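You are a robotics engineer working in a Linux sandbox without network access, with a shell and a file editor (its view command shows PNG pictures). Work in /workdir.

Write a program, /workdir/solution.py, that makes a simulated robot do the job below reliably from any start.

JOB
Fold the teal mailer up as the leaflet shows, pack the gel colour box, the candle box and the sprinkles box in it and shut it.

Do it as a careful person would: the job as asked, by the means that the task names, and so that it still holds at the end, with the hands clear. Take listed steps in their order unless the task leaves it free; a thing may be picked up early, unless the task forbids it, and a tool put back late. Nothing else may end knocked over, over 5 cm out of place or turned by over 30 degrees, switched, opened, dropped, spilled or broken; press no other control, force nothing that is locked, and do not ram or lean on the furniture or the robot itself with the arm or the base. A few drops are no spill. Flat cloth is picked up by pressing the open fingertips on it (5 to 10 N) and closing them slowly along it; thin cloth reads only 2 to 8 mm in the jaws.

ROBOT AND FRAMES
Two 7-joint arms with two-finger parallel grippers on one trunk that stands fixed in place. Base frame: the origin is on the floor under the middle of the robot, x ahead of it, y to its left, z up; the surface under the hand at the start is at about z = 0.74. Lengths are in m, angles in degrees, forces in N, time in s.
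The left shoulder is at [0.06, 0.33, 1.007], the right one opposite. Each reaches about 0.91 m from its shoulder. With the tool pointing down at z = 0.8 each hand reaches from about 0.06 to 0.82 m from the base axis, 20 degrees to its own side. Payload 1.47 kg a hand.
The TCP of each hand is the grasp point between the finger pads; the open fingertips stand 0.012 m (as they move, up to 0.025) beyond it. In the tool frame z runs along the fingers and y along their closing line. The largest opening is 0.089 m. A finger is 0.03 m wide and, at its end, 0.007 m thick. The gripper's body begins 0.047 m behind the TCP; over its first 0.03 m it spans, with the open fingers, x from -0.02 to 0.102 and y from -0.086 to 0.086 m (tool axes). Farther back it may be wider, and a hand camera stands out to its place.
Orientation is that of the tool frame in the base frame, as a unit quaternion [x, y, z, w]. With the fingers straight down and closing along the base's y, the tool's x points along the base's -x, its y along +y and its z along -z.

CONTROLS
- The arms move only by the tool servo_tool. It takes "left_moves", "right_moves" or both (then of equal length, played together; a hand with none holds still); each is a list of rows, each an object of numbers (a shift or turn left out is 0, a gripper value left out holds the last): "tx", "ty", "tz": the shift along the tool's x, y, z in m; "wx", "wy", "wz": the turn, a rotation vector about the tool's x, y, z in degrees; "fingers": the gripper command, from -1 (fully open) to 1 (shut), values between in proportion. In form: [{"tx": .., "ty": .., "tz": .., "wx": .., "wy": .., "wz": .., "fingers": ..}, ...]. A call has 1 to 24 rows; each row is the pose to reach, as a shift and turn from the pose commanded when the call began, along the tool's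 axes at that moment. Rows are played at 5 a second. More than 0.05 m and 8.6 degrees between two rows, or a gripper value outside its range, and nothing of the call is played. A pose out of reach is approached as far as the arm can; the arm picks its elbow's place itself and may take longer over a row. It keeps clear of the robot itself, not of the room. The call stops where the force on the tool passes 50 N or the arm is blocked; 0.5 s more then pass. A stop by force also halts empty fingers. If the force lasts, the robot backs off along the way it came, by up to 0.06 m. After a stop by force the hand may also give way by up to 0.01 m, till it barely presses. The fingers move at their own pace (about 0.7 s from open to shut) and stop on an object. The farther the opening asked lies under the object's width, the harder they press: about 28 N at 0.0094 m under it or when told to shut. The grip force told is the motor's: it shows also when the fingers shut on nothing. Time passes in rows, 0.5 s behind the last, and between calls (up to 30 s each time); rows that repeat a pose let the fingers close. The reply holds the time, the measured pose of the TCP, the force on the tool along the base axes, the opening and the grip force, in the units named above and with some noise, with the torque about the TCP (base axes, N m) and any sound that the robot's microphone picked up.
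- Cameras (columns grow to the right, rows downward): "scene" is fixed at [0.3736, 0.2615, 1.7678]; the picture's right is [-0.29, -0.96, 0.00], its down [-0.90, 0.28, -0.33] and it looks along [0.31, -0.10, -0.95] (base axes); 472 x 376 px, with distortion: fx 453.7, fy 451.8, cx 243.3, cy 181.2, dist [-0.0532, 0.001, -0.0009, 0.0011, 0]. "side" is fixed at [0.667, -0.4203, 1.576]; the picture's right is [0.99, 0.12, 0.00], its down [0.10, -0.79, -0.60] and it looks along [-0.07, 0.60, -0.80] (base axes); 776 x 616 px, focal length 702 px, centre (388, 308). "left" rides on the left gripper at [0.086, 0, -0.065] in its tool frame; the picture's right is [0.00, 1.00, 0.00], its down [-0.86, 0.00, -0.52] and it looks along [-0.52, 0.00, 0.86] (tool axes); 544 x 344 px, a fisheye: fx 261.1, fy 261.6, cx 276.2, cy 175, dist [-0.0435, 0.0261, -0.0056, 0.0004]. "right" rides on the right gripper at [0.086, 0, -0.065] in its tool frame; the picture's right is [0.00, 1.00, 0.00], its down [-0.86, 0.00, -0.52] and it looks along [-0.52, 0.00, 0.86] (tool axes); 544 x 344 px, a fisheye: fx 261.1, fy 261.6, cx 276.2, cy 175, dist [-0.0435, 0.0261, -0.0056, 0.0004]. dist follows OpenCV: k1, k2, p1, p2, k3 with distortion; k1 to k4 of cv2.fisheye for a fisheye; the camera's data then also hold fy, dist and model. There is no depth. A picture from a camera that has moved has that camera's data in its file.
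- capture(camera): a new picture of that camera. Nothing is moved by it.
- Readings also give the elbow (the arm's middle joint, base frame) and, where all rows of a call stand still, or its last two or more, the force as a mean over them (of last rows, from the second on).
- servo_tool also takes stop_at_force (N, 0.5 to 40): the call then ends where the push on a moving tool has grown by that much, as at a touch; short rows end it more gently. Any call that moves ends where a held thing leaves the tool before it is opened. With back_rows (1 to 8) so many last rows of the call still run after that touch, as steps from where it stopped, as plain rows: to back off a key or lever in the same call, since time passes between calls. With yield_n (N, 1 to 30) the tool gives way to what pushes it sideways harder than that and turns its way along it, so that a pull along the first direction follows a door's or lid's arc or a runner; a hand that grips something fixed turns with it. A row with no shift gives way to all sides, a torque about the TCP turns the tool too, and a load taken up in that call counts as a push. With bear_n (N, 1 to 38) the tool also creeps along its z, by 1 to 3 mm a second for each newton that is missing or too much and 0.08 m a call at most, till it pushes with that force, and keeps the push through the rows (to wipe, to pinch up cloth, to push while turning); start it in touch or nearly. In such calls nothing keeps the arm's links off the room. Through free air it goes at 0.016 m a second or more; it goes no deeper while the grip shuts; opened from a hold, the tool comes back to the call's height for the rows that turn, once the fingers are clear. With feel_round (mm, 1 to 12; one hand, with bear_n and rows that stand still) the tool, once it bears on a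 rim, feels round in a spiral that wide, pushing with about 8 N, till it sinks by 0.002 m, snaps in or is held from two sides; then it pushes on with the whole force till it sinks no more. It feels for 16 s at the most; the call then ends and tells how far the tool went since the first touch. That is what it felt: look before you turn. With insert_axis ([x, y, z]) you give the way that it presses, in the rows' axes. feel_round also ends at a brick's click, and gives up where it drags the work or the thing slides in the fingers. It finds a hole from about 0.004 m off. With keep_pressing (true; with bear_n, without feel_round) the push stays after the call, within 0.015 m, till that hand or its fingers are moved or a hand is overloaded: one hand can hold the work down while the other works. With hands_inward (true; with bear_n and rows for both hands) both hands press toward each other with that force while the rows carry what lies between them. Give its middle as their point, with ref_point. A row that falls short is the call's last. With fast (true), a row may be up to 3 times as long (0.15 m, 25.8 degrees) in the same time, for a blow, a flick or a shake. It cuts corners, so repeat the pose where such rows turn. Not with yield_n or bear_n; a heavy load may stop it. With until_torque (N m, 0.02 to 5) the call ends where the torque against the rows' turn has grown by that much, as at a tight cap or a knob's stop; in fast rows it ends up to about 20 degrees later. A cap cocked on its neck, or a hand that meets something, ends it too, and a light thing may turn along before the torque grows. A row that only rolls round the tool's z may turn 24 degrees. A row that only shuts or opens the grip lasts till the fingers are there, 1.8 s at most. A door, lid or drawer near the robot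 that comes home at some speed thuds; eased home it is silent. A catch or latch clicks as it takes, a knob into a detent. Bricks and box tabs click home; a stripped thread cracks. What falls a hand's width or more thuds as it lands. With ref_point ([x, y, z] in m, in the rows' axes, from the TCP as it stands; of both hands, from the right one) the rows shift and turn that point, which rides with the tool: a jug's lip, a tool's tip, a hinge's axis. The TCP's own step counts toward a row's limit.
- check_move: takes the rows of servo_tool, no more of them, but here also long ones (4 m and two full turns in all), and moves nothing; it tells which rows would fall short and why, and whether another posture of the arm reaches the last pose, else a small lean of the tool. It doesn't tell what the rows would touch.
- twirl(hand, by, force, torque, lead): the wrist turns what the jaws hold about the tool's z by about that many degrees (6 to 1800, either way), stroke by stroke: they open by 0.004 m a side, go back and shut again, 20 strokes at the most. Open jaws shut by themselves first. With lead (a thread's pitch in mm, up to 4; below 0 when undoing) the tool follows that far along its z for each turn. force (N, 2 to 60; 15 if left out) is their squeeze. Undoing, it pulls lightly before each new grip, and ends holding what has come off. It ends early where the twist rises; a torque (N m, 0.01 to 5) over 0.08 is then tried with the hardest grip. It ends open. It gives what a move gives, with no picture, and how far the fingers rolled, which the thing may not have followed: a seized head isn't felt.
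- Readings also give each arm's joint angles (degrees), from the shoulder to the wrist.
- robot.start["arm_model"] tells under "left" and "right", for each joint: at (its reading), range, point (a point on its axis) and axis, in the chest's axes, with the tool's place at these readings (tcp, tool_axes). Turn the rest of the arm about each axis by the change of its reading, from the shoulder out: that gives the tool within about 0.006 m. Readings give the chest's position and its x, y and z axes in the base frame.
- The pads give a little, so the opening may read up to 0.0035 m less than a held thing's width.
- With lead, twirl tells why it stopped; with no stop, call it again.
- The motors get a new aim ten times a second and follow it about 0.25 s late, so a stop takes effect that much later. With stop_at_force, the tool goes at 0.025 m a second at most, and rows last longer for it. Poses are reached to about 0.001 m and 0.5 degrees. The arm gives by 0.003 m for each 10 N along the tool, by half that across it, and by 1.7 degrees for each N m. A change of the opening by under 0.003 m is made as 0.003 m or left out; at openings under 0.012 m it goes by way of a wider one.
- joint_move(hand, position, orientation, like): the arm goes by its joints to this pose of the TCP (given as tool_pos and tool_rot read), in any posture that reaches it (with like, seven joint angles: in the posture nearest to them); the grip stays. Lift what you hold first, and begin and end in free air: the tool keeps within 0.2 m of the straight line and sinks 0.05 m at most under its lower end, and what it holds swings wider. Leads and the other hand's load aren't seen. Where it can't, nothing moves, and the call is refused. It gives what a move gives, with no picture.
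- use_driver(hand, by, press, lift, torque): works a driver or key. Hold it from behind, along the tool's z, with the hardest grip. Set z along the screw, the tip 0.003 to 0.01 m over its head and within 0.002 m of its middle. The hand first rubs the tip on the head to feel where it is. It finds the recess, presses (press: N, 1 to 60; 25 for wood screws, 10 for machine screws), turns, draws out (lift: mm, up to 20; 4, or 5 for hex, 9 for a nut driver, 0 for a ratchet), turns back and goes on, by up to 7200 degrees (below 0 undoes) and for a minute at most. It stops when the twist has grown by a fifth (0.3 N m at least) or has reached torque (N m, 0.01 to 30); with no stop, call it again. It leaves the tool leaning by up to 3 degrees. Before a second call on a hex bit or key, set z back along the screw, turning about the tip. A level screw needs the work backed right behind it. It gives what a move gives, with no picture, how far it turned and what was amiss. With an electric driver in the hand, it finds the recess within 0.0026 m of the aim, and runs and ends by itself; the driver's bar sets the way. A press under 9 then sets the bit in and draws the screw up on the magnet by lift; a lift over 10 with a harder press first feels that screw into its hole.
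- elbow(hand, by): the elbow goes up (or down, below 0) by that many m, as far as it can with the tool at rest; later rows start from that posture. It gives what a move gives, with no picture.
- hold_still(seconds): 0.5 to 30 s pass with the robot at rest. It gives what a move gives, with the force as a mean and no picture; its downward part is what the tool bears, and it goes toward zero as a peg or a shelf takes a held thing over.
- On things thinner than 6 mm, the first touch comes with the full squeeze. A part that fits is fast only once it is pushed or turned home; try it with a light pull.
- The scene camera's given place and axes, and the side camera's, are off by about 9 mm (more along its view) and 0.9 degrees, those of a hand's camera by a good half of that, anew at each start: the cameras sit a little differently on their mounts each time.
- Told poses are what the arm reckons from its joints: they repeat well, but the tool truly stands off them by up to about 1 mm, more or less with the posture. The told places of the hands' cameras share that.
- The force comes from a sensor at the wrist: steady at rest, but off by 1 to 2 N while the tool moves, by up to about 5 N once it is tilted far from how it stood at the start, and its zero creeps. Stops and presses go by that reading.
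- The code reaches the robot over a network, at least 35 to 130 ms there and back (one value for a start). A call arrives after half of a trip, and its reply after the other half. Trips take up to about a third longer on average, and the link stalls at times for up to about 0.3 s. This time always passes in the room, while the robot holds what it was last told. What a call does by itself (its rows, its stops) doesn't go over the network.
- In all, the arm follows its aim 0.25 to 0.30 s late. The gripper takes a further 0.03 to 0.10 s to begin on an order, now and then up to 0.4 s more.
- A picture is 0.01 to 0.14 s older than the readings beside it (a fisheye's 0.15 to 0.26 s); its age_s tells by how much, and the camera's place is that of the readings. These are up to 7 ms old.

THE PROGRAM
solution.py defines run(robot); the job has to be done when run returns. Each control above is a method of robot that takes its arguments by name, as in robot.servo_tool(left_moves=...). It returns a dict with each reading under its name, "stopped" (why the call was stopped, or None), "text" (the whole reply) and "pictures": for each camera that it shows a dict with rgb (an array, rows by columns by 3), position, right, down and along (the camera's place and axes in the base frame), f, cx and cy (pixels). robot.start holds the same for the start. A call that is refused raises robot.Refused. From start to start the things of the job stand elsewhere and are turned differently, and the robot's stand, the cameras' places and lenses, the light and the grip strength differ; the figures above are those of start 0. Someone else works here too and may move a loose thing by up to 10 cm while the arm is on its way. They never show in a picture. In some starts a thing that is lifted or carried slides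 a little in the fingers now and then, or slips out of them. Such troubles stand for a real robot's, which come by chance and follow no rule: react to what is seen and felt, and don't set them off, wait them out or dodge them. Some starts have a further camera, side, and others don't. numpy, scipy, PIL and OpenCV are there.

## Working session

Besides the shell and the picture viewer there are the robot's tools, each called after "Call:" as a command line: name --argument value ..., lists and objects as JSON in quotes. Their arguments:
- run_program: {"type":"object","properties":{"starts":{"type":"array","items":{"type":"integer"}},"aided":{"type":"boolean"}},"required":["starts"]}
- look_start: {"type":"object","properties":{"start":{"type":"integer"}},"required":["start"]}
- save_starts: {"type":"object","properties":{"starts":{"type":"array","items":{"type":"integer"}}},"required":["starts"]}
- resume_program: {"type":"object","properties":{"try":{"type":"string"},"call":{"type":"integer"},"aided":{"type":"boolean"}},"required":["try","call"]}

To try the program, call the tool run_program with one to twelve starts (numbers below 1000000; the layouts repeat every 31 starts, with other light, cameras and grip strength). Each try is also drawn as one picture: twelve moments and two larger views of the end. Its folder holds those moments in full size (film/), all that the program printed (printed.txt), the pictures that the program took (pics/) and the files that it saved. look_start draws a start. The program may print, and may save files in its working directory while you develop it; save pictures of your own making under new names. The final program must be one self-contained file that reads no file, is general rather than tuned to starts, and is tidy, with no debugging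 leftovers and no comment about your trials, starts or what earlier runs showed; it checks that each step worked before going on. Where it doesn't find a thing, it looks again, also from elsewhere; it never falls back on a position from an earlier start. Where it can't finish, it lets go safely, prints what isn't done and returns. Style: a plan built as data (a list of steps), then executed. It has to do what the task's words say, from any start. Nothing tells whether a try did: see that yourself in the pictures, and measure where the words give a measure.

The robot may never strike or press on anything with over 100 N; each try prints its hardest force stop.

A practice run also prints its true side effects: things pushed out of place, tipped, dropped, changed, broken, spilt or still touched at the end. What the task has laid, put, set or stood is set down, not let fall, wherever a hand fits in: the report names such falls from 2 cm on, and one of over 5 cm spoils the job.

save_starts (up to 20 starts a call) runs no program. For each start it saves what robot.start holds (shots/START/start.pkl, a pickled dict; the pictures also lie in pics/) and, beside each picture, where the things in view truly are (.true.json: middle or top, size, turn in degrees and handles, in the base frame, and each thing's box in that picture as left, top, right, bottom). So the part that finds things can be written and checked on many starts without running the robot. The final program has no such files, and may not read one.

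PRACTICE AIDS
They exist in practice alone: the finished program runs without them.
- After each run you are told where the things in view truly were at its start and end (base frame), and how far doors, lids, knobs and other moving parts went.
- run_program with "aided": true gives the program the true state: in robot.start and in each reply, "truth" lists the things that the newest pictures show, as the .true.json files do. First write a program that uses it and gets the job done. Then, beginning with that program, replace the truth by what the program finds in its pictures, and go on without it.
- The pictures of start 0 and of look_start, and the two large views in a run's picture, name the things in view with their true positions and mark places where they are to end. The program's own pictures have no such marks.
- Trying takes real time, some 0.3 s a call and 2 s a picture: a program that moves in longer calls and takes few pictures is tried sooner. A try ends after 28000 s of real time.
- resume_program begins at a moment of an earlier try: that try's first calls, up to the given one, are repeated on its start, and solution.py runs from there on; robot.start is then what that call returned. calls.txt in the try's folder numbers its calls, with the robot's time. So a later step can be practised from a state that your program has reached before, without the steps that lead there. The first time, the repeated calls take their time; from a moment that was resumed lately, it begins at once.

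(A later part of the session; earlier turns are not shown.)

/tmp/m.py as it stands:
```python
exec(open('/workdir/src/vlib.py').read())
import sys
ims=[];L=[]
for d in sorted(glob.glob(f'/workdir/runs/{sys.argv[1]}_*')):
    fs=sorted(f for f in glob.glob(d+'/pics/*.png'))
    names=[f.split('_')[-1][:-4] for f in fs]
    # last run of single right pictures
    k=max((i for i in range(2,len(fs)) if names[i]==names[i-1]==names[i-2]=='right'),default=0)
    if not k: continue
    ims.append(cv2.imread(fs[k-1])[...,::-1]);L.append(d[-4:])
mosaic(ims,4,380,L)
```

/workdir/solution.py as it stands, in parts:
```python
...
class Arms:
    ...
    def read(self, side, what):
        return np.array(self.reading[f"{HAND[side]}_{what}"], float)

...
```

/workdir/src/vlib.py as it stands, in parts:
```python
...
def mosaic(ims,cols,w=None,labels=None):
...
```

View /workdir/runs/076_start1068/film.png

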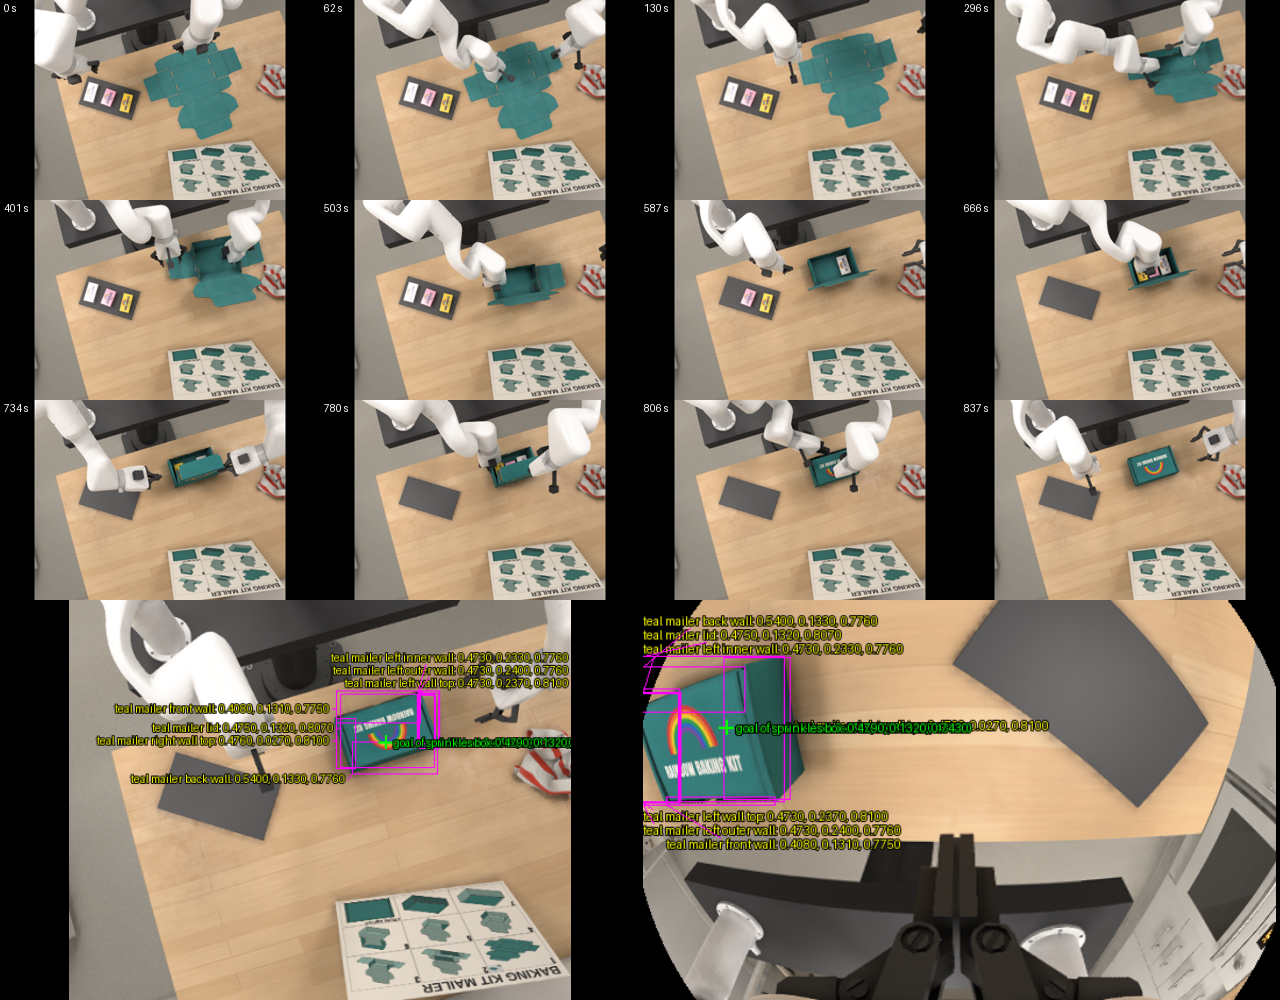

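Call:
run_program --starts '[1073,1074,1075,1076,1077,1078,1079]'

```text
start 1073: the program ran to its end; ended at 731 s after 437 calls; force stops 0; side effects: none; picture: runs/077_start1073/film.png
truly, at the start (base frame, m): teal mailer middle [0.575, 0.068, 0.741], turned 22.0 degrees; gel colour box middle [0.417, -0.253, 0.757], turned 79.0 degrees; teal mailer inside top [0.573, 0.072, 0.743], turned 22.0 degrees; candle box middle [0.597, -0.293, 0.757], turned 80.0 degrees; sprinkles box middle [0.507, -0.273, 0.758], turned 73.0 degrees; teal mailer left back ear middle [0.412, 0.111, 0.741], turned to 0.0 degrees (shut 90.0, open 0.0); teal mailer left lid wing middle [0.387, 0.209, 0.741], turned to 0.0 degrees (shut 90.0, open 0.0); teal mailer back wall middle [0.537, 0.162, 0.741], turned to -0.0 degrees (shut 90.0, open 0.0); teal mailer left outer wall middle [0.442, 0.016, 0.741], turned to 0.0 degrees (shut 90.0, open 0.0); teal mailer lid middle [0.501, 0.253, 0.741], turned to 0.0 degrees (shut 90.0, open 0.0); teal mailer left wall top middle [0.407, 0.002, 0.741], turned to 0.0 degrees (shut 90.0, open 0.0); black slate board middle [0.507, -0.273, 0.744], turned 77.0 degrees; teal mailer left inner wall middle [0.373, -0.012, 0.741], turned to 0.0 degrees (shut 90.0, open 0.0); teal mailer tuck flap middle [0.466, 0.342, 0.741], turned to -0.0 degrees (shut 90.0, open 0.0); teal mailer left front ear middle [0.486, -0.074, 0.741], turned to -0.0 degrees (shut 90.0, open 0.0); teal mailer front wall middle [0.611, -0.025, 0.741], turned to 0.0 degrees (shut 90.0, open 0.0)
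truly, at the end (base frame, m): teal mailer middle [0.48, 0.13, 0.741], turned -90.0 degrees; gel colour box middle [0.481, 0.19, 0.752], turned 180.0 degrees; teal mailer inside top [0.484, 0.13, 0.743], turned -90.0 degrees; candle box middle [0.481, 0.067, 0.752], turned -178.0 degrees; sprinkles box middle [0.479, 0.124, 0.753], turned -178.0 degrees; teal mailer left wall top middle [0.48, 0.235, 0.81], turned to 88.2 degrees (shut 90.0, open 0.0); teal mailer left outer wall middle [0.48, 0.238, 0.776], turned to 89.6 degrees (shut 90.0, open 0.0); teal mailer left inner wall middle [0.48, 0.231, 0.776], turned to 91.2 degrees (shut 90.0, open 0.0); teal mailer left lid wing middle [0.48, 0.226, 0.782], turned to 91.4 degrees (shut 90.0, open 0.0); teal mailer left front ear middle [0.443, 0.234, 0.775], turned to 89.6 degrees (shut 90.0, open 0.0); teal mailer left back ear middle [0.515, 0.235, 0.774], turned to 89.6 degrees (shut 90.0, open 0.0); teal mailer lid middle [0.48, 0.13, 0.807], turned to 90.8 degrees (shut 90.0, open 0.0); teal mailer tuck flap middle [0.416, 0.129, 0.774], turned to 88.8 degrees (shut 90.0, open 0.0); teal mailer front wall middle [0.413, 0.129, 0.775], turned to 89.2 degrees (shut 90.0, open 0.0); teal mailer back wall middle [0.546, 0.13, 0.776], turned to 91.1 degrees (shut 90.0, open 0.0); teal mailer right wall top middle [0.481, 0.024, 0.81], turned to 86.5 degrees (shut 90.0, open 0.0)
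truly, parts that move: teal mailer left back ear turns from 90 (shut) to 0 (open) degrees: 0 at the start, 0 to 157.8 on the way, 89.6 at the end; teal mailer left lid wing turns from 90 (shut) to 0 (open) degrees: 0 at the start, -0.1 to 154.2 on the way, 91.4 at the end; teal mailer back wall turns from 90 (shut) to 0 (open) degrees: -0 at the start, -1.6 to 126.4 on the way, 91.1 at the end; teal mailer left outer wall turns from 90 (shut) to 0 (open) degrees: 0 at the start, 0 to 90.4 on the way, 89.6 at the end; teal mailer lid turns from 90 (shut) to 0 (open) degrees: 0 at the start, -26.5 to 90.9 on the way, 90.8 at the end; teal mailer left wall top turns from 90 (shut) to 0 (open) degrees: 0 at the start, -3.5 to 90.2 on the way, 88.2 at the end; teal mailer left inner wall turns from 90 (shut) to 0 (open) degrees: 0 at the start, 0 to 133.5 on the way, 91.2 at the end; teal mailer tuck flap turns from 90 (shut) to 0 (open) degrees: -0 at the start, -3.3 to 139.8 on the way, 88.8 at the end
The mailer is folded, packed and shut.

start 1074: the program ran to its end; ended at 702 s after 435 calls; force stops 0; side effects: none; picture: runs/077_start1074/film.png
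truly, at the start (base frame, m): teal mailer middle [0.454, 0.237, 0.741], turned -102.0 degrees; gel colour box middle [0.438, -0.258, 0.757], turned 173.0 degrees; teal mailer inside top [0.458, 0.236, 0.743], turned -102.0 degrees; candle box middle [0.468, -0.077, 0.757], turned 174.0 degrees; sprinkles box middle [0.453, -0.167, 0.758], turned 167.0 degrees; black slate board middle [0.453, -0.167, 0.744], turned 171.0 degrees; teal mailer front wall middle [0.356, 0.259, 0.741], turned to 0.0 degrees (shut 90.0, open 0.0); teal mailer right front ear middle [0.329, 0.126, 0.741], turned to -0.0 degrees (shut 90.0, open 0.0); teal mailer right outer wall middle [0.424, 0.098, 0.741], turned to 0.0 degrees (shut 90.0, open 0.0); teal mailer left front ear middle [0.386, 0.39, 0.741], turned to -0.0 degrees (shut 90.0, open 0.0); teal mailer back wall middle [0.553, 0.216, 0.741], turned to -0.0 degrees (shut 90.0, open 0.0); teal mailer left outer wall middle [0.484, 0.377, 0.741], turned to 0.0 degrees (shut 90.0, open 0.0); teal mailer right wall top middle [0.416, 0.062, 0.741], turned to 0.0 degrees (shut 90.0, open 0.0); teal mailer left wall top middle [0.492, 0.413, 0.741], turned to 0.0 degrees (shut 90.0, open 0.0); teal mailer right back ear middle [0.522, 0.084, 0.741], turned to 0.0 degrees (shut 90.0, open 0.0); teal mailer left back ear middle [0.58, 0.348, 0.741], turned to 0.0 degrees (shut 90.0, open 0.0)
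truly, at the end (base frame, m): teal mailer middle [0.486, 0.127, 0.741], turned -91.0 degrees; gel colour box middle [0.487, 0.186, 0.752], turned 179.0 degrees; teal mailer inside top [0.49, 0.127, 0.743], turned -91.0 degrees; candle box middle [0.487, 0.061, 0.752], turned 180.0 degrees; sprinkles box middle [0.487, 0.124, 0.753], turned 179.0 degrees; teal mailer left wall top middle [0.487, 0.232, 0.81], turned to 87.5 degrees (shut 90.0, open 0.0); teal mailer left outer wall middle [0.487, 0.235, 0.776], turned to 89.6 degrees (shut 90.0, open 0.0); teal mailer left inner wall middle [0.487, 0.228, 0.776], turned to 91.9 degrees (shut 90.0, open 0.0); teal mailer left lid wing middle [0.487, 0.224, 0.782], turned to 89.7 degrees (shut 90.0, open 0.0); teal mailer left back ear middle [0.523, 0.231, 0.774], turned to 89.6 degrees (shut 90.0, open 0.0); teal mailer left front ear middle [0.45, 0.232, 0.775], turned to 89.6 degrees (shut 90.0, open 0.0); teal mailer lid middle [0.486, 0.127, 0.807], turned to 90.7 degrees (shut 90.0, open 0.0); black slate board middle [0.453, -0.167, 0.744], turned 171.0 degrees; teal mailer back wall middle [0.552, 0.126, 0.776], turned to 91.1 degrees (shut 90.0, open 0.0); teal mailer tuck flap middle [0.422, 0.127, 0.775], turned to 89.0 degrees (shut 90.0, open 0.0); teal mailer front wall middle [0.419, 0.127, 0.775], turned to 89.2 degrees (shut 90.0, open 0.0)
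truly, parts that move: teal mailer front wall turns from 90 (shut) to 0 (open) degrees: 0 at the start, 0 to 134.7 on the way, 89.2 at the end; teal mailer right front ear turns from 90 (shut) to 0 (open) degrees: -0 at the start, -1.1 to 157.8 on the way, 89.6 at the end; teal mailer right outer wall turns from 90 (shut) to 0 (open) degrees: 0 at the start, -0.4 to 90.5 on the way, 89.6 at the end; teal mailer left front ear turns from 90 (shut) to 0 (open) degrees: -0 at the start, -1.1 to 155.7 on the way, 89.6 at the end; teal mailer back wall turns from 90 (shut) to 0 (open) degrees: -0 at the start, -1.6 to 126.8 on the way, 91.1 at the end; teal mailer left outer wall turns from 90 (shut) to 0 (open) degrees: 0 at the start, 0 to 90.4 on the way, 89.6 at the end; teal mailer right wall top turns from 90 (shut) to 0 (open) degrees: 0 at the start, 0 to 89 on the way, 84 at the end; teal mailer left wall top turns from 90 (shut) to 0 (open) degrees: 0 at the start, -0.1 to 89.2 on the way, 87.5 at the end
The mailer is folded, packed and shut.

start 1075: the program ran to its end; ended at 678 s after 418 calls; force stops 0; side effects: none; picture: runs/077_start1075/film.png
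truly, at the start (base frame, m): teal mailer middle [0.453, 0.101, 0.741], turned -77.0 degrees; gel colour box middle [0.377, -0.244, 0.757], turned 85.0 degrees; teal mailer inside top [0.457, 0.102, 0.743], turned -77.0 degrees; candle box middle [0.559, -0.267, 0.757], turned 86.0 degrees; sprinkles box middle [0.468, -0.255, 0.758], turned 79.0 degrees; black slate board middle [0.468, -0.255, 0.744], turned 83.0 degrees; teal mailer right inner wall middle [0.503, -0.11, 0.741], turned to 0.0 degrees (shut 90.0, open 0.0); teal mailer back wall middle [0.551, 0.124, 0.741], turned to -0.0 degrees (shut 90.0, open 0.0); teal mailer front wall middle [0.356, 0.078, 0.741], turned to 0.0 degrees (shut 90.0, open 0.0); teal mailer right wall top middle [0.494, -0.074, 0.741], turned to 0.0 degrees (shut 90.0, open 0.0); teal mailer right outer wall middle [0.486, -0.037, 0.741], turned to 0.0 degrees (shut 90.0, open 0.0); teal mailer left outer wall middle [0.421, 0.24, 0.741], turned to 0.0 degrees (shut 90.0, open 0.0); teal mailer right back ear middle [0.581, -0.008, 0.741], turned to 0.0 degrees (shut 90.0, open 0.0); teal mailer left back ear middle [0.519, 0.255, 0.741], turned to 0.0 degrees (shut 90.0, open 0.0); teal mailer lid middle [0.648, 0.147, 0.741], turned to 0.0 degrees (shut 90.0, open 0.0); teal mailer left wall top middle [0.412, 0.276, 0.741], turned to 0.0 degrees (shut 90.0, open 0.0)
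truly, at the end (base frame, m): teal mailer middle [0.484, 0.13, 0.741], turned -91.0 degrees; gel colour box middle [0.486, 0.19, 0.752], turned 179.0 degrees; teal mailer inside top [0.488, 0.13, 0.743], turned -91.0 degrees; candle box middle [0.482, 0.064, 0.752], turned 179.0 degrees; sprinkles box middle [0.482, 0.127, 0.753], turned 179.0 degrees; teal mailer left wall top middle [0.486, 0.235, 0.81], turned to 86.9 degrees (shut 90.0, open 0.0); teal mailer left outer wall middle [0.486, 0.239, 0.776], turned to 89.6 degrees (shut 90.0, open 0.0); teal mailer left inner wall middle [0.486, 0.232, 0.776], turned to 92.5 degrees (shut 90.0, open 0.0); teal mailer left lid wing middle [0.486, 0.227, 0.782], turned to 89.1 degrees (shut 90.0, open 0.0); teal mailer left back ear middle [0.522, 0.234, 0.774], turned to 89.6 degrees (shut 90.0, open 0.0); teal mailer left front ear middle [0.449, 0.236, 0.775], turned to 89.6 degrees (shut 90.0, open 0.0); teal mailer lid middle [0.484, 0.13, 0.807], turned to 90.9 degrees (shut 90.0, open 0.0); teal mailer back wall middle [0.55, 0.129, 0.776], turned to 91.1 degrees (shut 90.0, open 0.0); teal mailer tuck flap middle [0.42, 0.132, 0.774], turned to 88.7 degrees (shut 90.0, open 0.0); teal mailer front wall middle [0.417, 0.132, 0.775], turned to 89.2 degrees (shut 90.0, open 0.0); black slate board middle [0.468, -0.255, 0.744], turned 83.0 degrees
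truly, parts that move: teal mailer right inner wall turns from 90 (shut) to 0 (open) degrees: 0 at the start, 0 to 134.9 on the way, 94.1 at the end; teal mailer back wall turns from 90 (shut) to 0 (open) degrees: -0 at the start, -1.5 to 124.4 on the way, 91.1 at the end; teal mailer front wall turns from 90 (shut) to 0 (open) degrees: 0 at the start, 0 to 135.6 on the way, 89.2 at the end; teal mailer right wall top turns from 90 (shut) to 0 (open) degrees: 0 at the start, 0 to 89.1 on the way, 85.2 at the end; teal mailer right outer wall turns from 90 (shut) to 0 (open) degrees: 0 at the start, -0.4 to 90.5 on the way, 89.6 at the end; teal mailer left outer wall turns from 90 (shut) to 0 (open) degrees: 0 at the start, 0 to 90.4 on the way, 89.6 at the end; teal mailer right back ear turns from 90 (shut) to 0 (open) degrees: 0 at the start, 0 to 159.4 on the way, 89.6 at the end; teal mailer left back ear turns from 90 (shut) to 0 (open) degrees: 0 at the start, 0 to 158.9 on the way, 89.6 at the end
The mailer is folded, packed and shut.

start 1076: the program ran to its end; ended at 700 s after 424 calls; force stops 0; side effects: none; picture: runs/077_start1076/film.png
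truly, at the start (base frame, m): teal mailer middle [0.437, 0.149, 0.741], turned -92.0 degrees; gel colour box middle [0.548, -0.22, 0.757], turned -88.0 degrees; teal mailer inside top [0.441, 0.149, 0.743], turned -92.0 degrees; candle box middle [0.364, -0.219, 0.757], turned -87.0 degrees; sprinkles box middle [0.456, -0.219, 0.758], turned -94.0 degrees; teal mailer back wall middle [0.538, 0.145, 0.741], turned to -0.0 degrees (shut 90.0, open 0.0); teal mailer front wall middle [0.337, 0.153, 0.741], turned to 0.0 degrees (shut 90.0, open 0.0); teal mailer right outer wall middle [0.432, 0.006, 0.741], turned to 0.0 degrees (shut 90.0, open 0.0); teal mailer right back ear middle [0.531, 0.01, 0.741], turned to 0.0 degrees (shut 90.0, open 0.0); teal mailer right front ear middle [0.333, 0.018, 0.741], turned to -0.0 degrees (shut 90.0, open 0.0); teal mailer left outer wall middle [0.443, 0.291, 0.741], turned to 0.0 degrees (shut 90.0, open 0.0); teal mailer right wall top middle [0.431, -0.031, 0.741], turned to 0.0 degrees (shut 90.0, open 0.0); teal mailer left back ear middle [0.542, 0.28, 0.741], turned to 0.0 degrees (shut 90.0, open 0.0); teal mailer left front ear middle [0.343, 0.287, 0.741], turned to -0.0 degrees (shut 90.0, open 0.0); teal mailer lid middle [0.637, 0.141, 0.741], turned to 0.0 degrees (shut 90.0, open 0.0); teal mailer left wall top middle [0.444, 0.328, 0.741], turned to 0.0 degrees (shut 90.0, open 0.0)
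truly, at the end (base frame, m): teal mailer middle [0.477, 0.133, 0.741], turned -90.0 degrees; gel colour box middle [0.478, 0.195, 0.752], turned 0.0 degrees; teal mailer inside top [0.481, 0.133, 0.743], turned -90.0 degrees; candle box middle [0.481, 0.07, 0.752], turned 1.0 degrees; sprinkles box middle [0.477, 0.131, 0.753], turned 1.0 degrees; teal mailer left wall top middle [0.476, 0.238, 0.81], turned to 84.2 degrees (shut 90.0, open 0.0); teal mailer left outer wall middle [0.476, 0.241, 0.776], turned to 89.6 degrees (shut 90.0, open 0.0); teal mailer left inner wall middle [0.476, 0.234, 0.777], turned to 95.1 degrees (shut 90.0, open 0.0); teal mailer left lid wing middle [0.476, 0.23, 0.782], turned to 90.3 degrees (shut 90.0, open 0.0); teal mailer left front ear middle [0.439, 0.238, 0.775], turned to 89.6 degrees (shut 90.0, open 0.0); teal mailer left back ear middle [0.512, 0.238, 0.774], turned to 89.6 degrees (shut 90.0, open 0.0); teal mailer lid middle [0.477, 0.133, 0.807], turned to 90.8 degrees (shut 90.0, open 0.0); black slate board middle [0.456, -0.219, 0.744], turned -90.0 degrees; teal mailer tuck flap middle [0.413, 0.132, 0.774], turned to 88.8 degrees (shut 90.0, open 0.0); teal mailer back wall middle [0.543, 0.133, 0.776], turned to 91.1 degrees (shut 90.0, open 0.0); teal mailer front wall middle [0.41, 0.132, 0.775], turned to 89.2 degrees (shut 90.0, open 0.0)
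truly, parts that move: teal mailer back wall turns from 90 (shut) to 0 (open) degrees: -0 at the start, -1.6 to 126.3 on the way, 91.1 at the end; teal mailer front wall turns from 90 (shut) to 0 (open) degrees: 0 at the start, 0 to 135.7 on the way, 89.2 at the end; teal mailer right outer wall turns from 90 (shut) to 0 (open) degrees: 0 at the start, -0.6 to 90.4 on the way, 89.6 at the end; teal mailer right back ear turns from 90 (shut) to 0 (open) degrees: 0 at the start, 0 to 158.5 on the way, 89.6 at the end; teal mailer right front ear turns from 90 (shut) to 0 (open) degrees: -0 at the start, -2.5 to 159.7 on the way, 89.6 at the end; teal mailer left outer wall turns from 90 (shut) to 0 (open) degrees: 0 at the start, 0 to 90.4 on the way, 89.6 at the end; teal mailer right wall top turns from 90 (shut) to 0 (open) degrees: 0 at the start, 0 to 89.3 on the way, 85.6 at the end; teal mailer left back ear turns from 90 (shut) to 0 (open) degrees: 0 at the start, 0 to 160.3 on the way, 89.6 at the end
The mailer is folded, packed and shut.

start 1077: the program ran to its end; ended at 707 s after 435 calls; force stops 0; side effects: none; picture: runs/077_start1077/film.png
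truly, at the start (base frame, m): teal mailer middle [0.495, 0.11, 0.741], turned -112.0 degrees; gel colour box middle [0.424, -0.288, 0.757], turned 75.0 degrees; teal mailer inside top [0.498, 0.109, 0.743], turned -112.0 degrees; candle box middle [0.601, -0.34, 0.757], turned 76.0 degrees; sprinkles box middle [0.512, -0.314, 0.758], turned 69.0 degrees; teal mailer front wall middle [0.402, 0.149, 0.741], turned to 0.0 degrees (shut 90.0, open 0.0); black slate board middle [0.512, -0.314, 0.744], turned 73.0 degrees; teal mailer right front ear middle [0.351, 0.024, 0.741], turned to -0.0 degrees (shut 90.0, open 0.0); teal mailer right outer wall middle [0.44, -0.021, 0.741], turned to 0.0 degrees (shut 90.0, open 0.0); teal mailer back wall middle [0.588, 0.072, 0.741], turned to -0.0 degrees (shut 90.0, open 0.0); teal mailer left front ear middle [0.455, 0.273, 0.741], turned to -0.0 degrees (shut 90.0, open 0.0); teal mailer left outer wall middle [0.549, 0.242, 0.741], turned to 0.0 degrees (shut 90.0, open 0.0); teal mailer right wall top middle [0.426, -0.056, 0.741], turned to 0.0 degrees (shut 90.0, open 0.0); teal mailer right back ear middle [0.535, -0.052, 0.741], turned to 0.0 degrees (shut 90.0, open 0.0); teal mailer right inner wall middle [0.412, -0.09, 0.741], turned to 0.0 degrees (shut 90.0, open 0.0); teal mailer left wall top middle [0.563, 0.277, 0.741], turned to 0.0 degrees (shut 90.0, open 0.0)
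truly, at the end (base frame, m): teal mailer middle [0.477, 0.131, 0.741], turned -91.0 degrees; gel colour box middle [0.477, 0.19, 0.752], turned 178.0 degrees; teal mailer inside top [0.481, 0.131, 0.743], turned -91.0 degrees; candle box middle [0.474, 0.069, 0.752], turned 178.0 degrees; sprinkles box middle [0.474, 0.131, 0.753], turned 179.0 degrees; teal mailer left wall top middle [0.479, 0.237, 0.81], turned to 86.1 degrees (shut 90.0, open 0.0); teal mailer left outer wall middle [0.479, 0.24, 0.776], turned to 89.6 degrees (shut 90.0, open 0.0); teal mailer left inner wall middle [0.479, 0.233, 0.776], turned to 93.2 degrees (shut 90.0, open 0.0); teal mailer left lid wing middle [0.479, 0.228, 0.782], turned to 90.4 degrees (shut 90.0, open 0.0); teal mailer left front ear middle [0.443, 0.237, 0.775], turned to 89.6 degrees (shut 90.0, open 0.0); teal mailer left back ear middle [0.515, 0.236, 0.774], turned to 89.6 degrees (shut 90.0, open 0.0); teal mailer lid middle [0.477, 0.131, 0.807], turned to 90.7 degrees (shut 90.0, open 0.0); teal mailer tuck flap middle [0.413, 0.133, 0.775], turned to 88.9 degrees (shut 90.0, open 0.0); teal mailer back wall middle [0.543, 0.13, 0.776], turned to 91.1 degrees (shut 90.0, open 0.0); teal mailer front wall middle [0.41, 0.133, 0.775], turned to 89.2 degrees (shut 90.0, open 0.0); teal mailer right wall top middle [0.475, 0.026, 0.81], turned to 85.3 degrees (shut 90.0, open 0.0)
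truly, parts that move: teal mailer front wall turns from 90 (shut) to 0 (open) degrees: 0 at the start, 0 to 133.8 on the way, 89.2 at the end; teal mailer right front ear turns from 90 (shut) to 0 (open) degrees: -0 at the start, -0.1 to 157.7 on the way, 89.6 at the end; teal mailer right outer wall turns from 90 (shut) to 0 (open) degrees: 0 at the start, -0.4 to 90.4 on the way, 89.6 at the end; teal mailer back wall turns from 90 (shut) to 0 (open) degrees: -0 at the start, -1.6 to 127.3 on the way, 91.1 at the end; teal mailer left front ear turns from 90 (shut) to 0 (open) degrees: -0 at the start, -0 to 155.1 on the way, 89.6 at the end; teal mailer left outer wall turns from 90 (shut) to 0 (open) degrees: 0 at the start, 0 to 90.4 on the way, 89.6 at the end; teal mailer right wall top turns from 90 (shut) to 0 (open) degrees: 0 at the start, 0 to 89.2 on the way, 85.3 at the end; teal mailer right back ear turns from 90 (shut) to 0 (open) degrees: 0 at the start, 0 to 161.8 on the way, 89.6 at the end
The mailer is folded, packed and shut.

start 1078: the program ran to its end; ended at 761 s after 451 calls; force stops 0; side effects: none; picture: runs/077_start1078/film.png
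truly, at the start (base frame, m): teal mailer middle [0.544, 0.224, 0.741], turned -63.0 degrees; gel colour box middle [0.64, -0.171, 0.757], turned -105.0 degrees; teal mailer inside top [0.548, 0.226, 0.743], turned -63.0 degrees; candle box middle [0.464, -0.117, 0.757], turned -104.0 degrees; sprinkles box middle [0.552, -0.144, 0.758], turned -111.0 degrees; teal mailer front wall middle [0.454, 0.179, 0.741], turned to 0.0 degrees (shut 90.0, open 0.0); teal mailer left front ear middle [0.395, 0.3, 0.741], turned to -0.0 degrees (shut 90.0, open 0.0); black slate board middle [0.552, -0.144, 0.744], turned -107.0 degrees; teal mailer left outer wall middle [0.48, 0.351, 0.741], turned to 0.0 degrees (shut 90.0, open 0.0); teal mailer right front ear middle [0.516, 0.059, 0.741], turned to -0.0 degrees (shut 90.0, open 0.0); teal mailer left wall top middle [0.463, 0.385, 0.741], turned to 0.0 degrees (shut 90.0, open 0.0); teal mailer left inner wall middle [0.447, 0.417, 0.741], turned to 0.0 degrees (shut 90.0, open 0.0); teal mailer right outer wall middle [0.608, 0.097, 0.741], turned to 0.0 degrees (shut 90.0, open 0.0); teal mailer back wall middle [0.634, 0.269, 0.741], turned to -0.0 degrees (shut 90.0, open 0.0); teal mailer left back ear middle [0.572, 0.389, 0.741], turned to 0.0 degrees (shut 90.0, open 0.0); teal mailer right wall top middle [0.625, 0.063, 0.741], turned to 0.0 degrees (shut 90.0, open 0.0)
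truly, at the end (base frame, m): teal mailer middle [0.477, 0.131, 0.741], turned -91.0 degrees; gel colour box middle [0.478, 0.19, 0.752], turned 0.0 degrees; teal mailer inside top [0.481, 0.131, 0.743], turned -91.0 degrees; sprinkles box middle [0.476, 0.127, 0.753], turned 0.0 degrees; teal mailer left wall top middle [0.479, 0.236, 0.81], turned to 90.0 degrees (shut 90.0, open 0.0); teal mailer left outer wall middle [0.479, 0.239, 0.776], turned to 89.6 degrees (shut 90.0, open 0.0); teal mailer left inner wall middle [0.478, 0.232, 0.776], turned to 89.4 degrees (shut 90.0, open 0.0); teal mailer left lid wing middle [0.478, 0.228, 0.782], turned to 89.1 degrees (shut 90.0, open 0.0); teal mailer left back ear middle [0.514, 0.235, 0.774], turned to 89.6 degrees (shut 90.0, open 0.0); teal mailer left front ear middle [0.442, 0.236, 0.775], turned to 89.6 degrees (shut 90.0, open 0.0); teal mailer lid middle [0.477, 0.131, 0.807], turned to 90.8 degrees (shut 90.0, open 0.0); teal mailer back wall middle [0.542, 0.129, 0.776], turned to 91.1 degrees (shut 90.0, open 0.0); teal mailer tuck flap middle [0.413, 0.132, 0.774], turned to 88.8 degrees (shut 90.0, open 0.0); teal mailer front wall middle [0.41, 0.132, 0.775], turned to 89.2 degrees (shut 90.0, open 0.0); teal mailer right wall top middle [0.475, 0.025, 0.81], turned to 82.4 degrees (shut 90.0, open 0.0); black slate board middle [0.552, -0.144, 0.744], turned -107.0 degrees
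truly, parts that move: teal mailer front wall turns from 90 (shut) to 0 (open) degrees: 0 at the start, 0 to 134.4 on the way, 89.2 at the end; teal mailer left front ear turns from 90 (shut) to 0 (open) degrees: -0 at the start, -0.6 to 158.1 on the way, 89.6 at the end; teal mailer left outer wall turns from 90 (shut) to 0 (open) degrees: 0 at the start, 0 to 90.4 on the way, 89.6 at the end; teal mailer right front ear turns from 90 (shut) to 0 (open) degrees: -0 at the start, -0.6 to 159.2 on the way, 89.6 at the end; teal mailer left wall top turns from 90 (shut) to 0 (open) degrees: 0 at the start, -1.6 to 91.5 on the way, 90 at the end; teal mailer left inner wall turns from 90 (shut) to 0 (open) degrees: 0 at the start, 0 to 133.8 on the way, 89.4 at the end; teal mailer right outer wall turns from 90 (shut) to 0 (open) degrees: 0 at the start, -0.3 to 90.4 on the way, 89.6 at the end; teal mailer back wall turns from 90 (shut) to 0 (open) degrees: -0 at the start, -1.7 to 119.2 on the way, 91.1 at the end
The mailer is folded, packed and shut.

start 1079: the program ran to its end; ended at 761 s after 473 calls; force stops 0; side effects: none; picture: runs/077_start1079/film.png
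truly, at the start (base frame, m): teal mailer middle [0.498, 0.151, 0.741], turned -57.0 degrees; gel colour box middle [0.537, -0.277, 0.757], turned -96.0 degrees; teal mailer inside top [0.501, 0.153, 0.743], turned -57.0 degrees; candle box middle [0.354, -0.251, 0.757], turned -95.0 degrees; sprinkles box middle [0.446, -0.264, 0.758], turned -102.0 degrees; black slate board middle [0.446, -0.264, 0.744], turned -98.0 degrees; teal mailer front wall middle [0.414, 0.096, 0.741], turned to 0.0 degrees (shut 90.0, open 0.0); teal mailer back wall middle [0.582, 0.207, 0.741], turned to -0.0 degrees (shut 90.0, open 0.0); teal mailer right outer wall middle [0.576, 0.032, 0.741], turned to 0.0 degrees (shut 90.0, open 0.0); teal mailer right front ear middle [0.489, -0.016, 0.741], turned to -0.0 degrees (shut 90.0, open 0.0); teal mailer left outer wall middle [0.42, 0.27, 0.741], turned to 0.0 degrees (shut 90.0, open 0.0); teal mailer left front ear middle [0.341, 0.209, 0.741], turned to -0.0 degrees (shut 90.0, open 0.0); teal mailer right wall top middle [0.597, 0.001, 0.741], turned to 0.0 degrees (shut 90.0, open 0.0); teal mailer right back ear middle [0.655, 0.093, 0.741], turned to 0.0 degrees (shut 90.0, open 0.0); teal mailer left wall top middle [0.399, 0.301, 0.741], turned to 0.0 degrees (shut 90.0, open 0.0); teal mailer left back ear middle [0.507, 0.319, 0.741], turned to 0.0 degrees (shut 90.0, open 0.0)
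truly, at the end (base frame, m): teal mailer middle [0.481, 0.13, 0.741], turned -91.0 degrees; gel colour box middle [0.483, 0.188, 0.752], turned -1.0 degrees; teal mailer inside top [0.485, 0.13, 0.743], turned -91.0 degrees; candle box middle [0.477, 0.07, 0.752], turned 0.0 degrees; sprinkles box middle [0.481, 0.126, 0.753], turned -1.0 degrees; teal mailer left wall top middle [0.483, 0.235, 0.81], turned to 87.2 degrees (shut 90.0, open 0.0); teal mailer left outer wall middle [0.483, 0.238, 0.776], turned to 89.6 degrees (shut 90.0, open 0.0); teal mailer left inner wall middle [0.483, 0.231, 0.776], turned to 92.2 degrees (shut 90.0, open 0.0); teal mailer left lid wing middle [0.483, 0.227, 0.782], turned to 89.1 degrees (shut 90.0, open 0.0); teal mailer left back ear middle [0.519, 0.234, 0.774], turned to 89.6 degrees (shut 90.0, open 0.0); teal mailer left front ear middle [0.446, 0.235, 0.775], turned to 89.6 degrees (shut 90.0, open 0.0); teal mailer lid middle [0.481, 0.13, 0.807], turned to 90.8 degrees (shut 90.0, open 0.0); teal mailer back wall middle [0.547, 0.129, 0.776], turned to 91.1 degrees (shut 90.0, open 0.0); teal mailer tuck flap middle [0.417, 0.131, 0.774], turned to 88.8 degrees (shut 90.0, open 0.0); teal mailer front wall middle [0.414, 0.131, 0.775], turned to 89.2 degrees (shut 90.0, open 0.0); black slate board middle [0.446, -0.264, 0.744], turned -98.0 degrees
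truly, parts that move: teal mailer front wall turns from 90 (shut) to 0 (open) degrees: 0 at the start, 0 to 135.3 on the way, 89.2 at the end; teal mailer back wall turns from 90 (shut) to 0 (open) degrees: -0 at the start, -1.6 to 125.5 on the way, 91.1 at the end; teal mailer right outer wall turns from 90 (shut) to 0 (open) degrees: 0 at the start, -0.3 to 90.4 on the way, 89.6 at the end; teal mailer right front ear turns from 90 (shut) to 0 (open) degrees: -0 at the start, -1.9 to 157.6 on the way, 89.6 at the end; teal mailer left outer wall turns from 90 (shut) to 0 (open) degrees: 0 at the start, 0 to 90.4 on the way, 89.6 at the end; teal mailer left front ear turns from 90 (shut) to 0 (open) degrees: -0 at the start, -1.9 to 154.7 on the way, 89.6 at the end; teal mailer right wall top turns from 90 (shut) to 0 (open) degrees: 0 at the start, 0 to 91.4 on the way, 87.3 at the end; teal mailer right back ear turns from 90 (shut) to 0 (open) degrees: 0 at the start, 0 to 158.5 on the way, 89.6 at the end
Could not pack the gel colour box: stopped in row 6 (right hand): the held thing left the tool; the commanded pose is now the measured one
The mailer is folded, packed and shut.
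```

```bash
cd /workdir; sed 's/{sys.argv\[1\]}_\*/07[67]_*/; s/mosaic(ims,4,380,L)/mosaic(ims,5,310,L)/' /tmp/m.py > /tmp/m2.py; python3 /tmp/m2.py; cp v/a.png v/trays076_077.png
cat > /tmp/e.py <<'E'
exec(open('/workdir/src/vlib.py').read())
ims=[];L=[]
for d in sorted(glob.glob('/workdir/runs/07[567]_*')):
    f=sorted(glob.glob(d+'/pics/*_left.png'))[-1]
    ims.append(cv2.imread(f)[...,::-1]);L.append(d[-4:])
mosaic(ims,7,230,L)
E
python3 /tmp/e.py; cp v/a.png v/ends.png; cmp solution.py runs/077_start1079/solution.py && echo "same as run"; grep -n "#" solution.py | cut -c1-150
```

```text
same as run
22:JOINT_GIVE = np.array([0.3, 1.0, 1.5, 1.1, 0.5, 0.7, 0.0])  # mrad for each N m
40:# ---------------------------------------------------------------------------------- geometry
122:# -------------------------------------------------------------------------------------- arms
284:# ------------------------------------------------------------------------------------ mailer
376:# ------------------------------------------------------------------------------------ vision
378:WOOD = np.array([1.0, 0.80, 0.58])  # the tint to which every camera's picture of the table is balanced
445:        time.sleep(0.3)  # a picture is older than the pose that comes with it
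600:# ------------------------------------------------------------------------------- small boxes
691:# ------------------------------------------------------------------------- room on the table
740:# ----------------------------------------------------------------------- handling the mailer
744:SURVEY = [  # where the two hands look from: x, y, height and the heading of the camera
922:# ------------------------------------------------------------------------------------- steps
926:WALL = 9.5  # the thickness of a locked side wall
927:WING_GAP = 88.5  # from this far off the middle, the tray has to stay empty for the lid's wings
928:GRIP_HEIGHT = 7.5  # of the fingertips over the underside of a small box
929:ELBOW_ROOM = [(205, 0, 0), (205, 90, 0)]  # to be free beside the tray while the hand fetches the boxes
949:    # The front and back walls
1096:    # The ears
1127:    # The side walls
1143:        other_way_round = self.frame.origin[1] < 200  # this hold is near the ends of the wrist's roll
1227:    # Packing
1340:    # The lid
```

View /workdir/v/trays076_077.png

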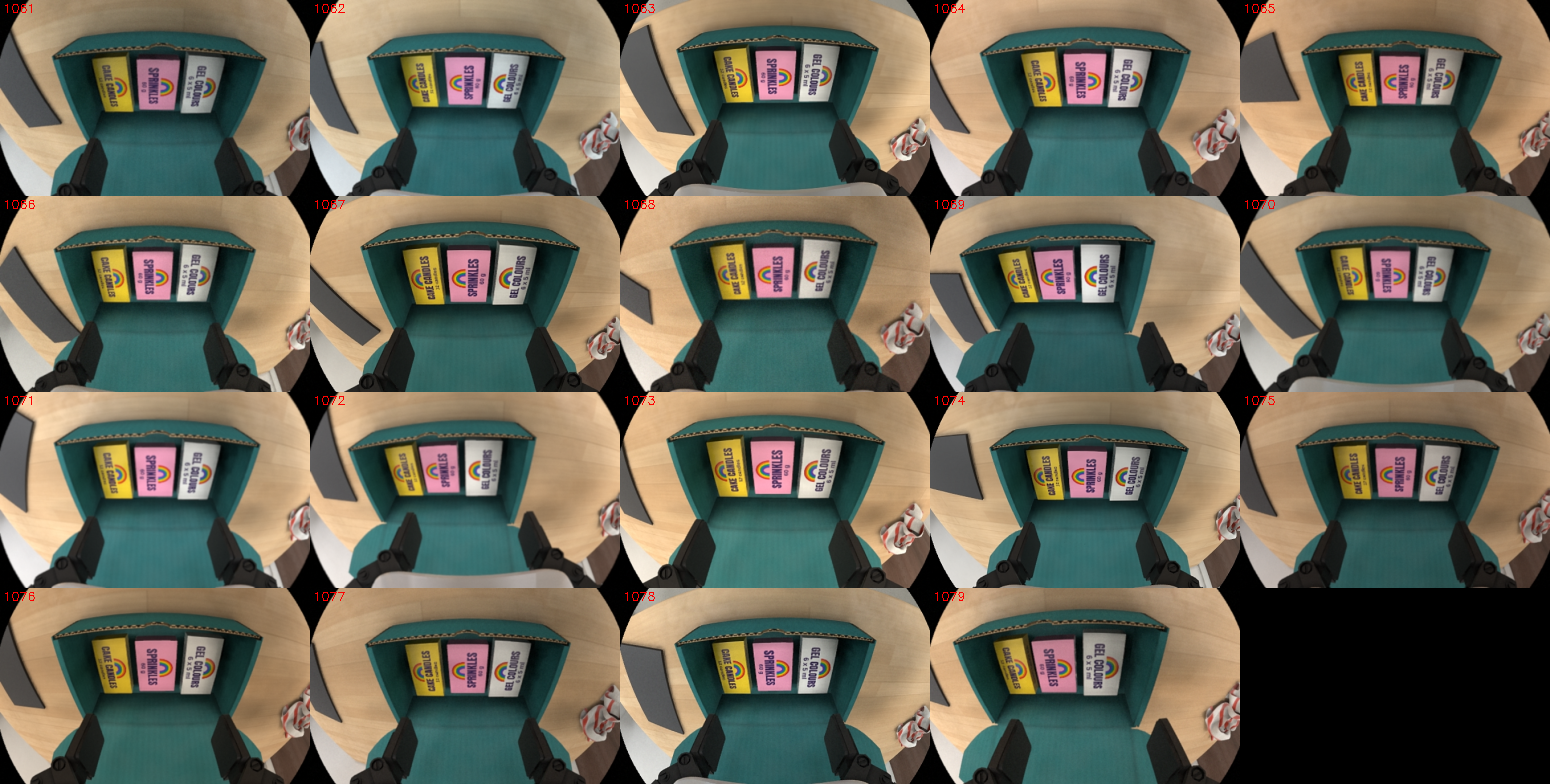

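View /workdir/v/ends.png

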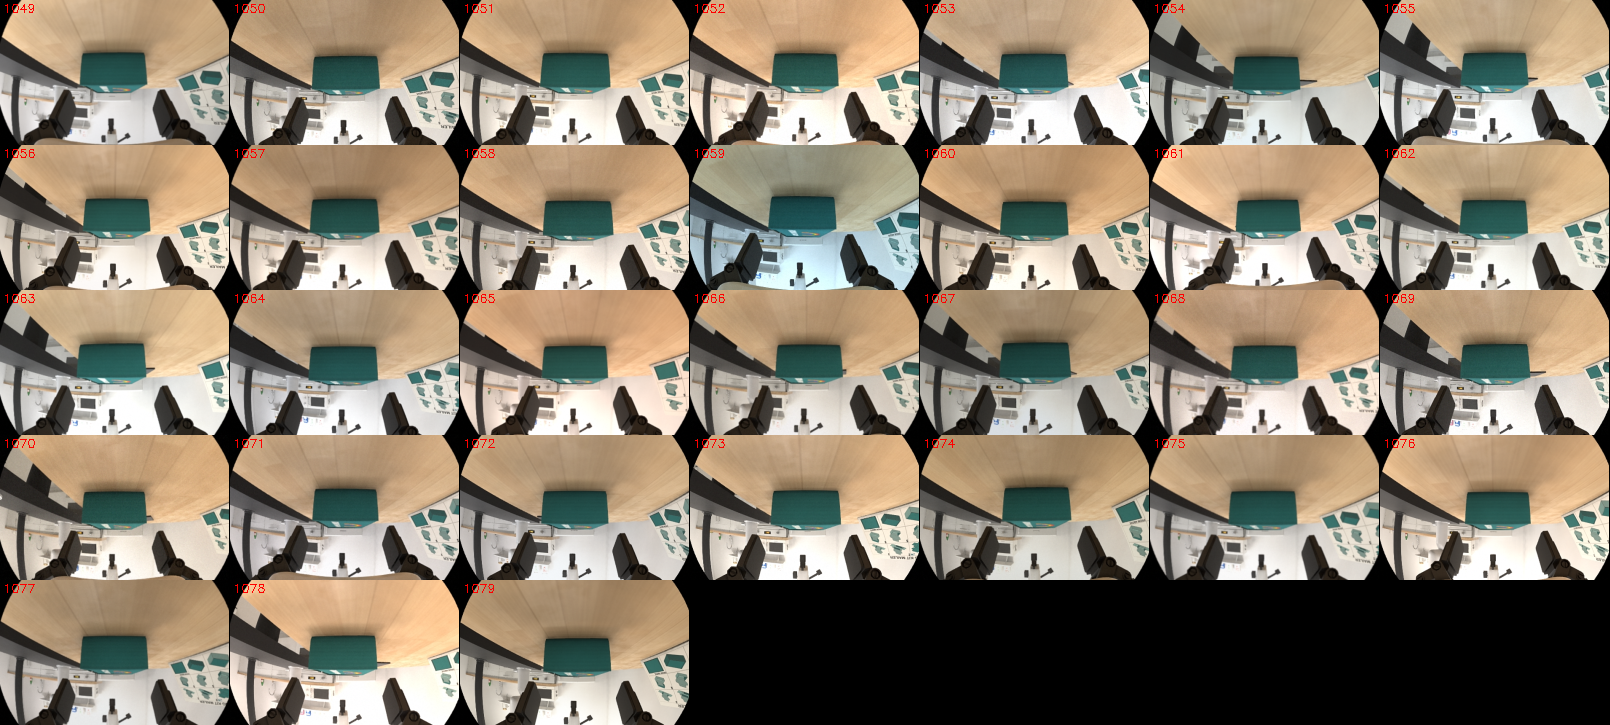

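```bash
cd /workdir; for d in runs/07[567]_*; do cmp -s solution.py $d/solution.py && echo same || echo "differs $d"; done | sort | uniq -c; cat runs/07[567]_*/printed.txt | sort | uniq -c
cat > /tmp/s.py <<'E'
exec(open('/workdir/src/vlib.py').read())
d='/workdir/runs/077_start1079'
t={int(l.split()[0]):float(l.split()[1]) for l in open(d+'/calls.txt')}
fs=sorted(glob.glob(d+'/pics/*.png'))
names=[f.split('_')[-1][:-4] for f in fs]
k=min(i for i in range(1,len(fs)) if names[i]==names[i-1]=='right')
sel=[f for f in fs[k-3:] if f.endswith('right.png')][:12]
mosaic([cv2.imread(f)[...,::-1] for f in sel],4,380,[f.split('/')[-1] for f in sel])
E
python3 /tmp/s.py; cp v/a.png v/slip1079.png
```

```text
     31 same
      1 Could not pack the gel colour box: stopped in row 6 (right hand): the held thing left the tool; the commanded pose is now the measured one
      1 Could not raise the back wall: the fold ('wall', -1) stands at only 4 degrees
     31 The mailer is folded, packed and shut.
```

View /workdir/v/slip1079.png

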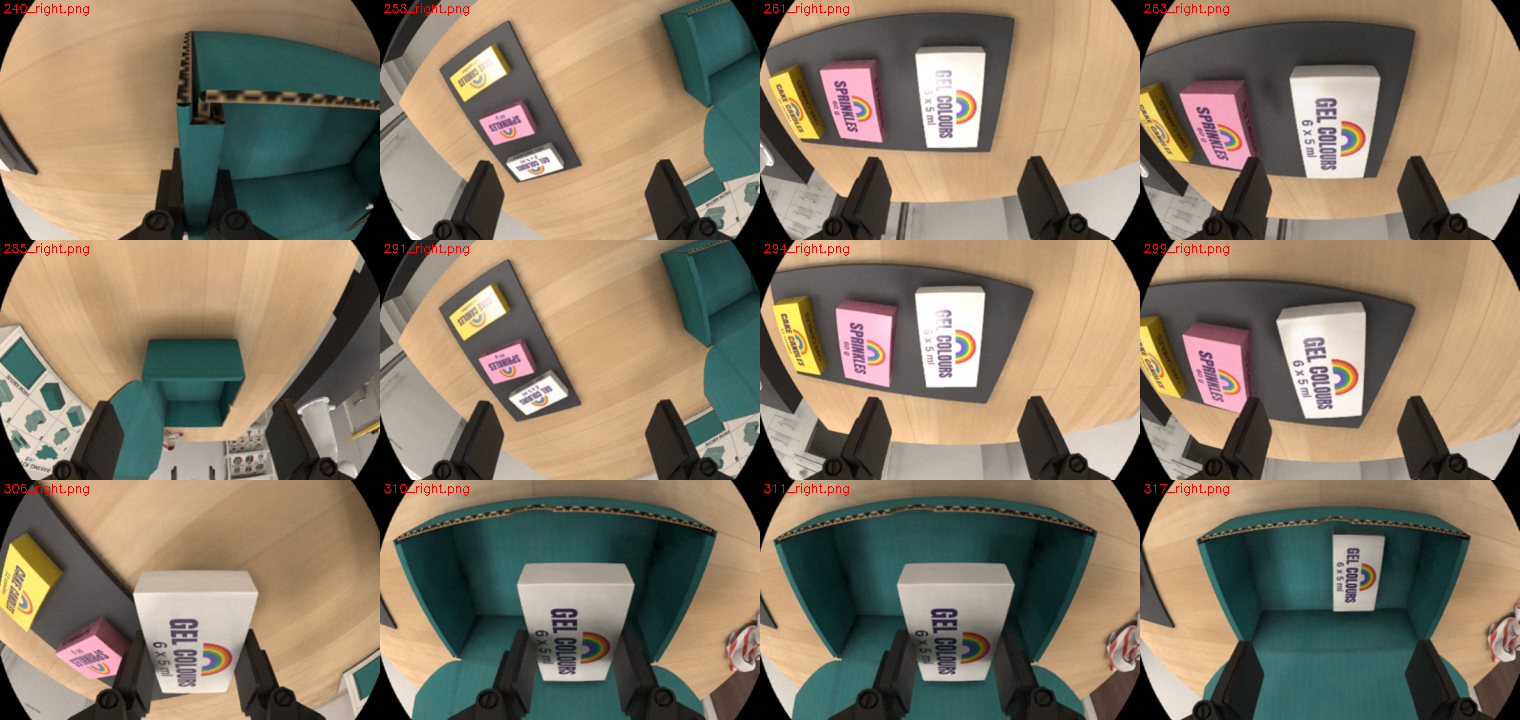

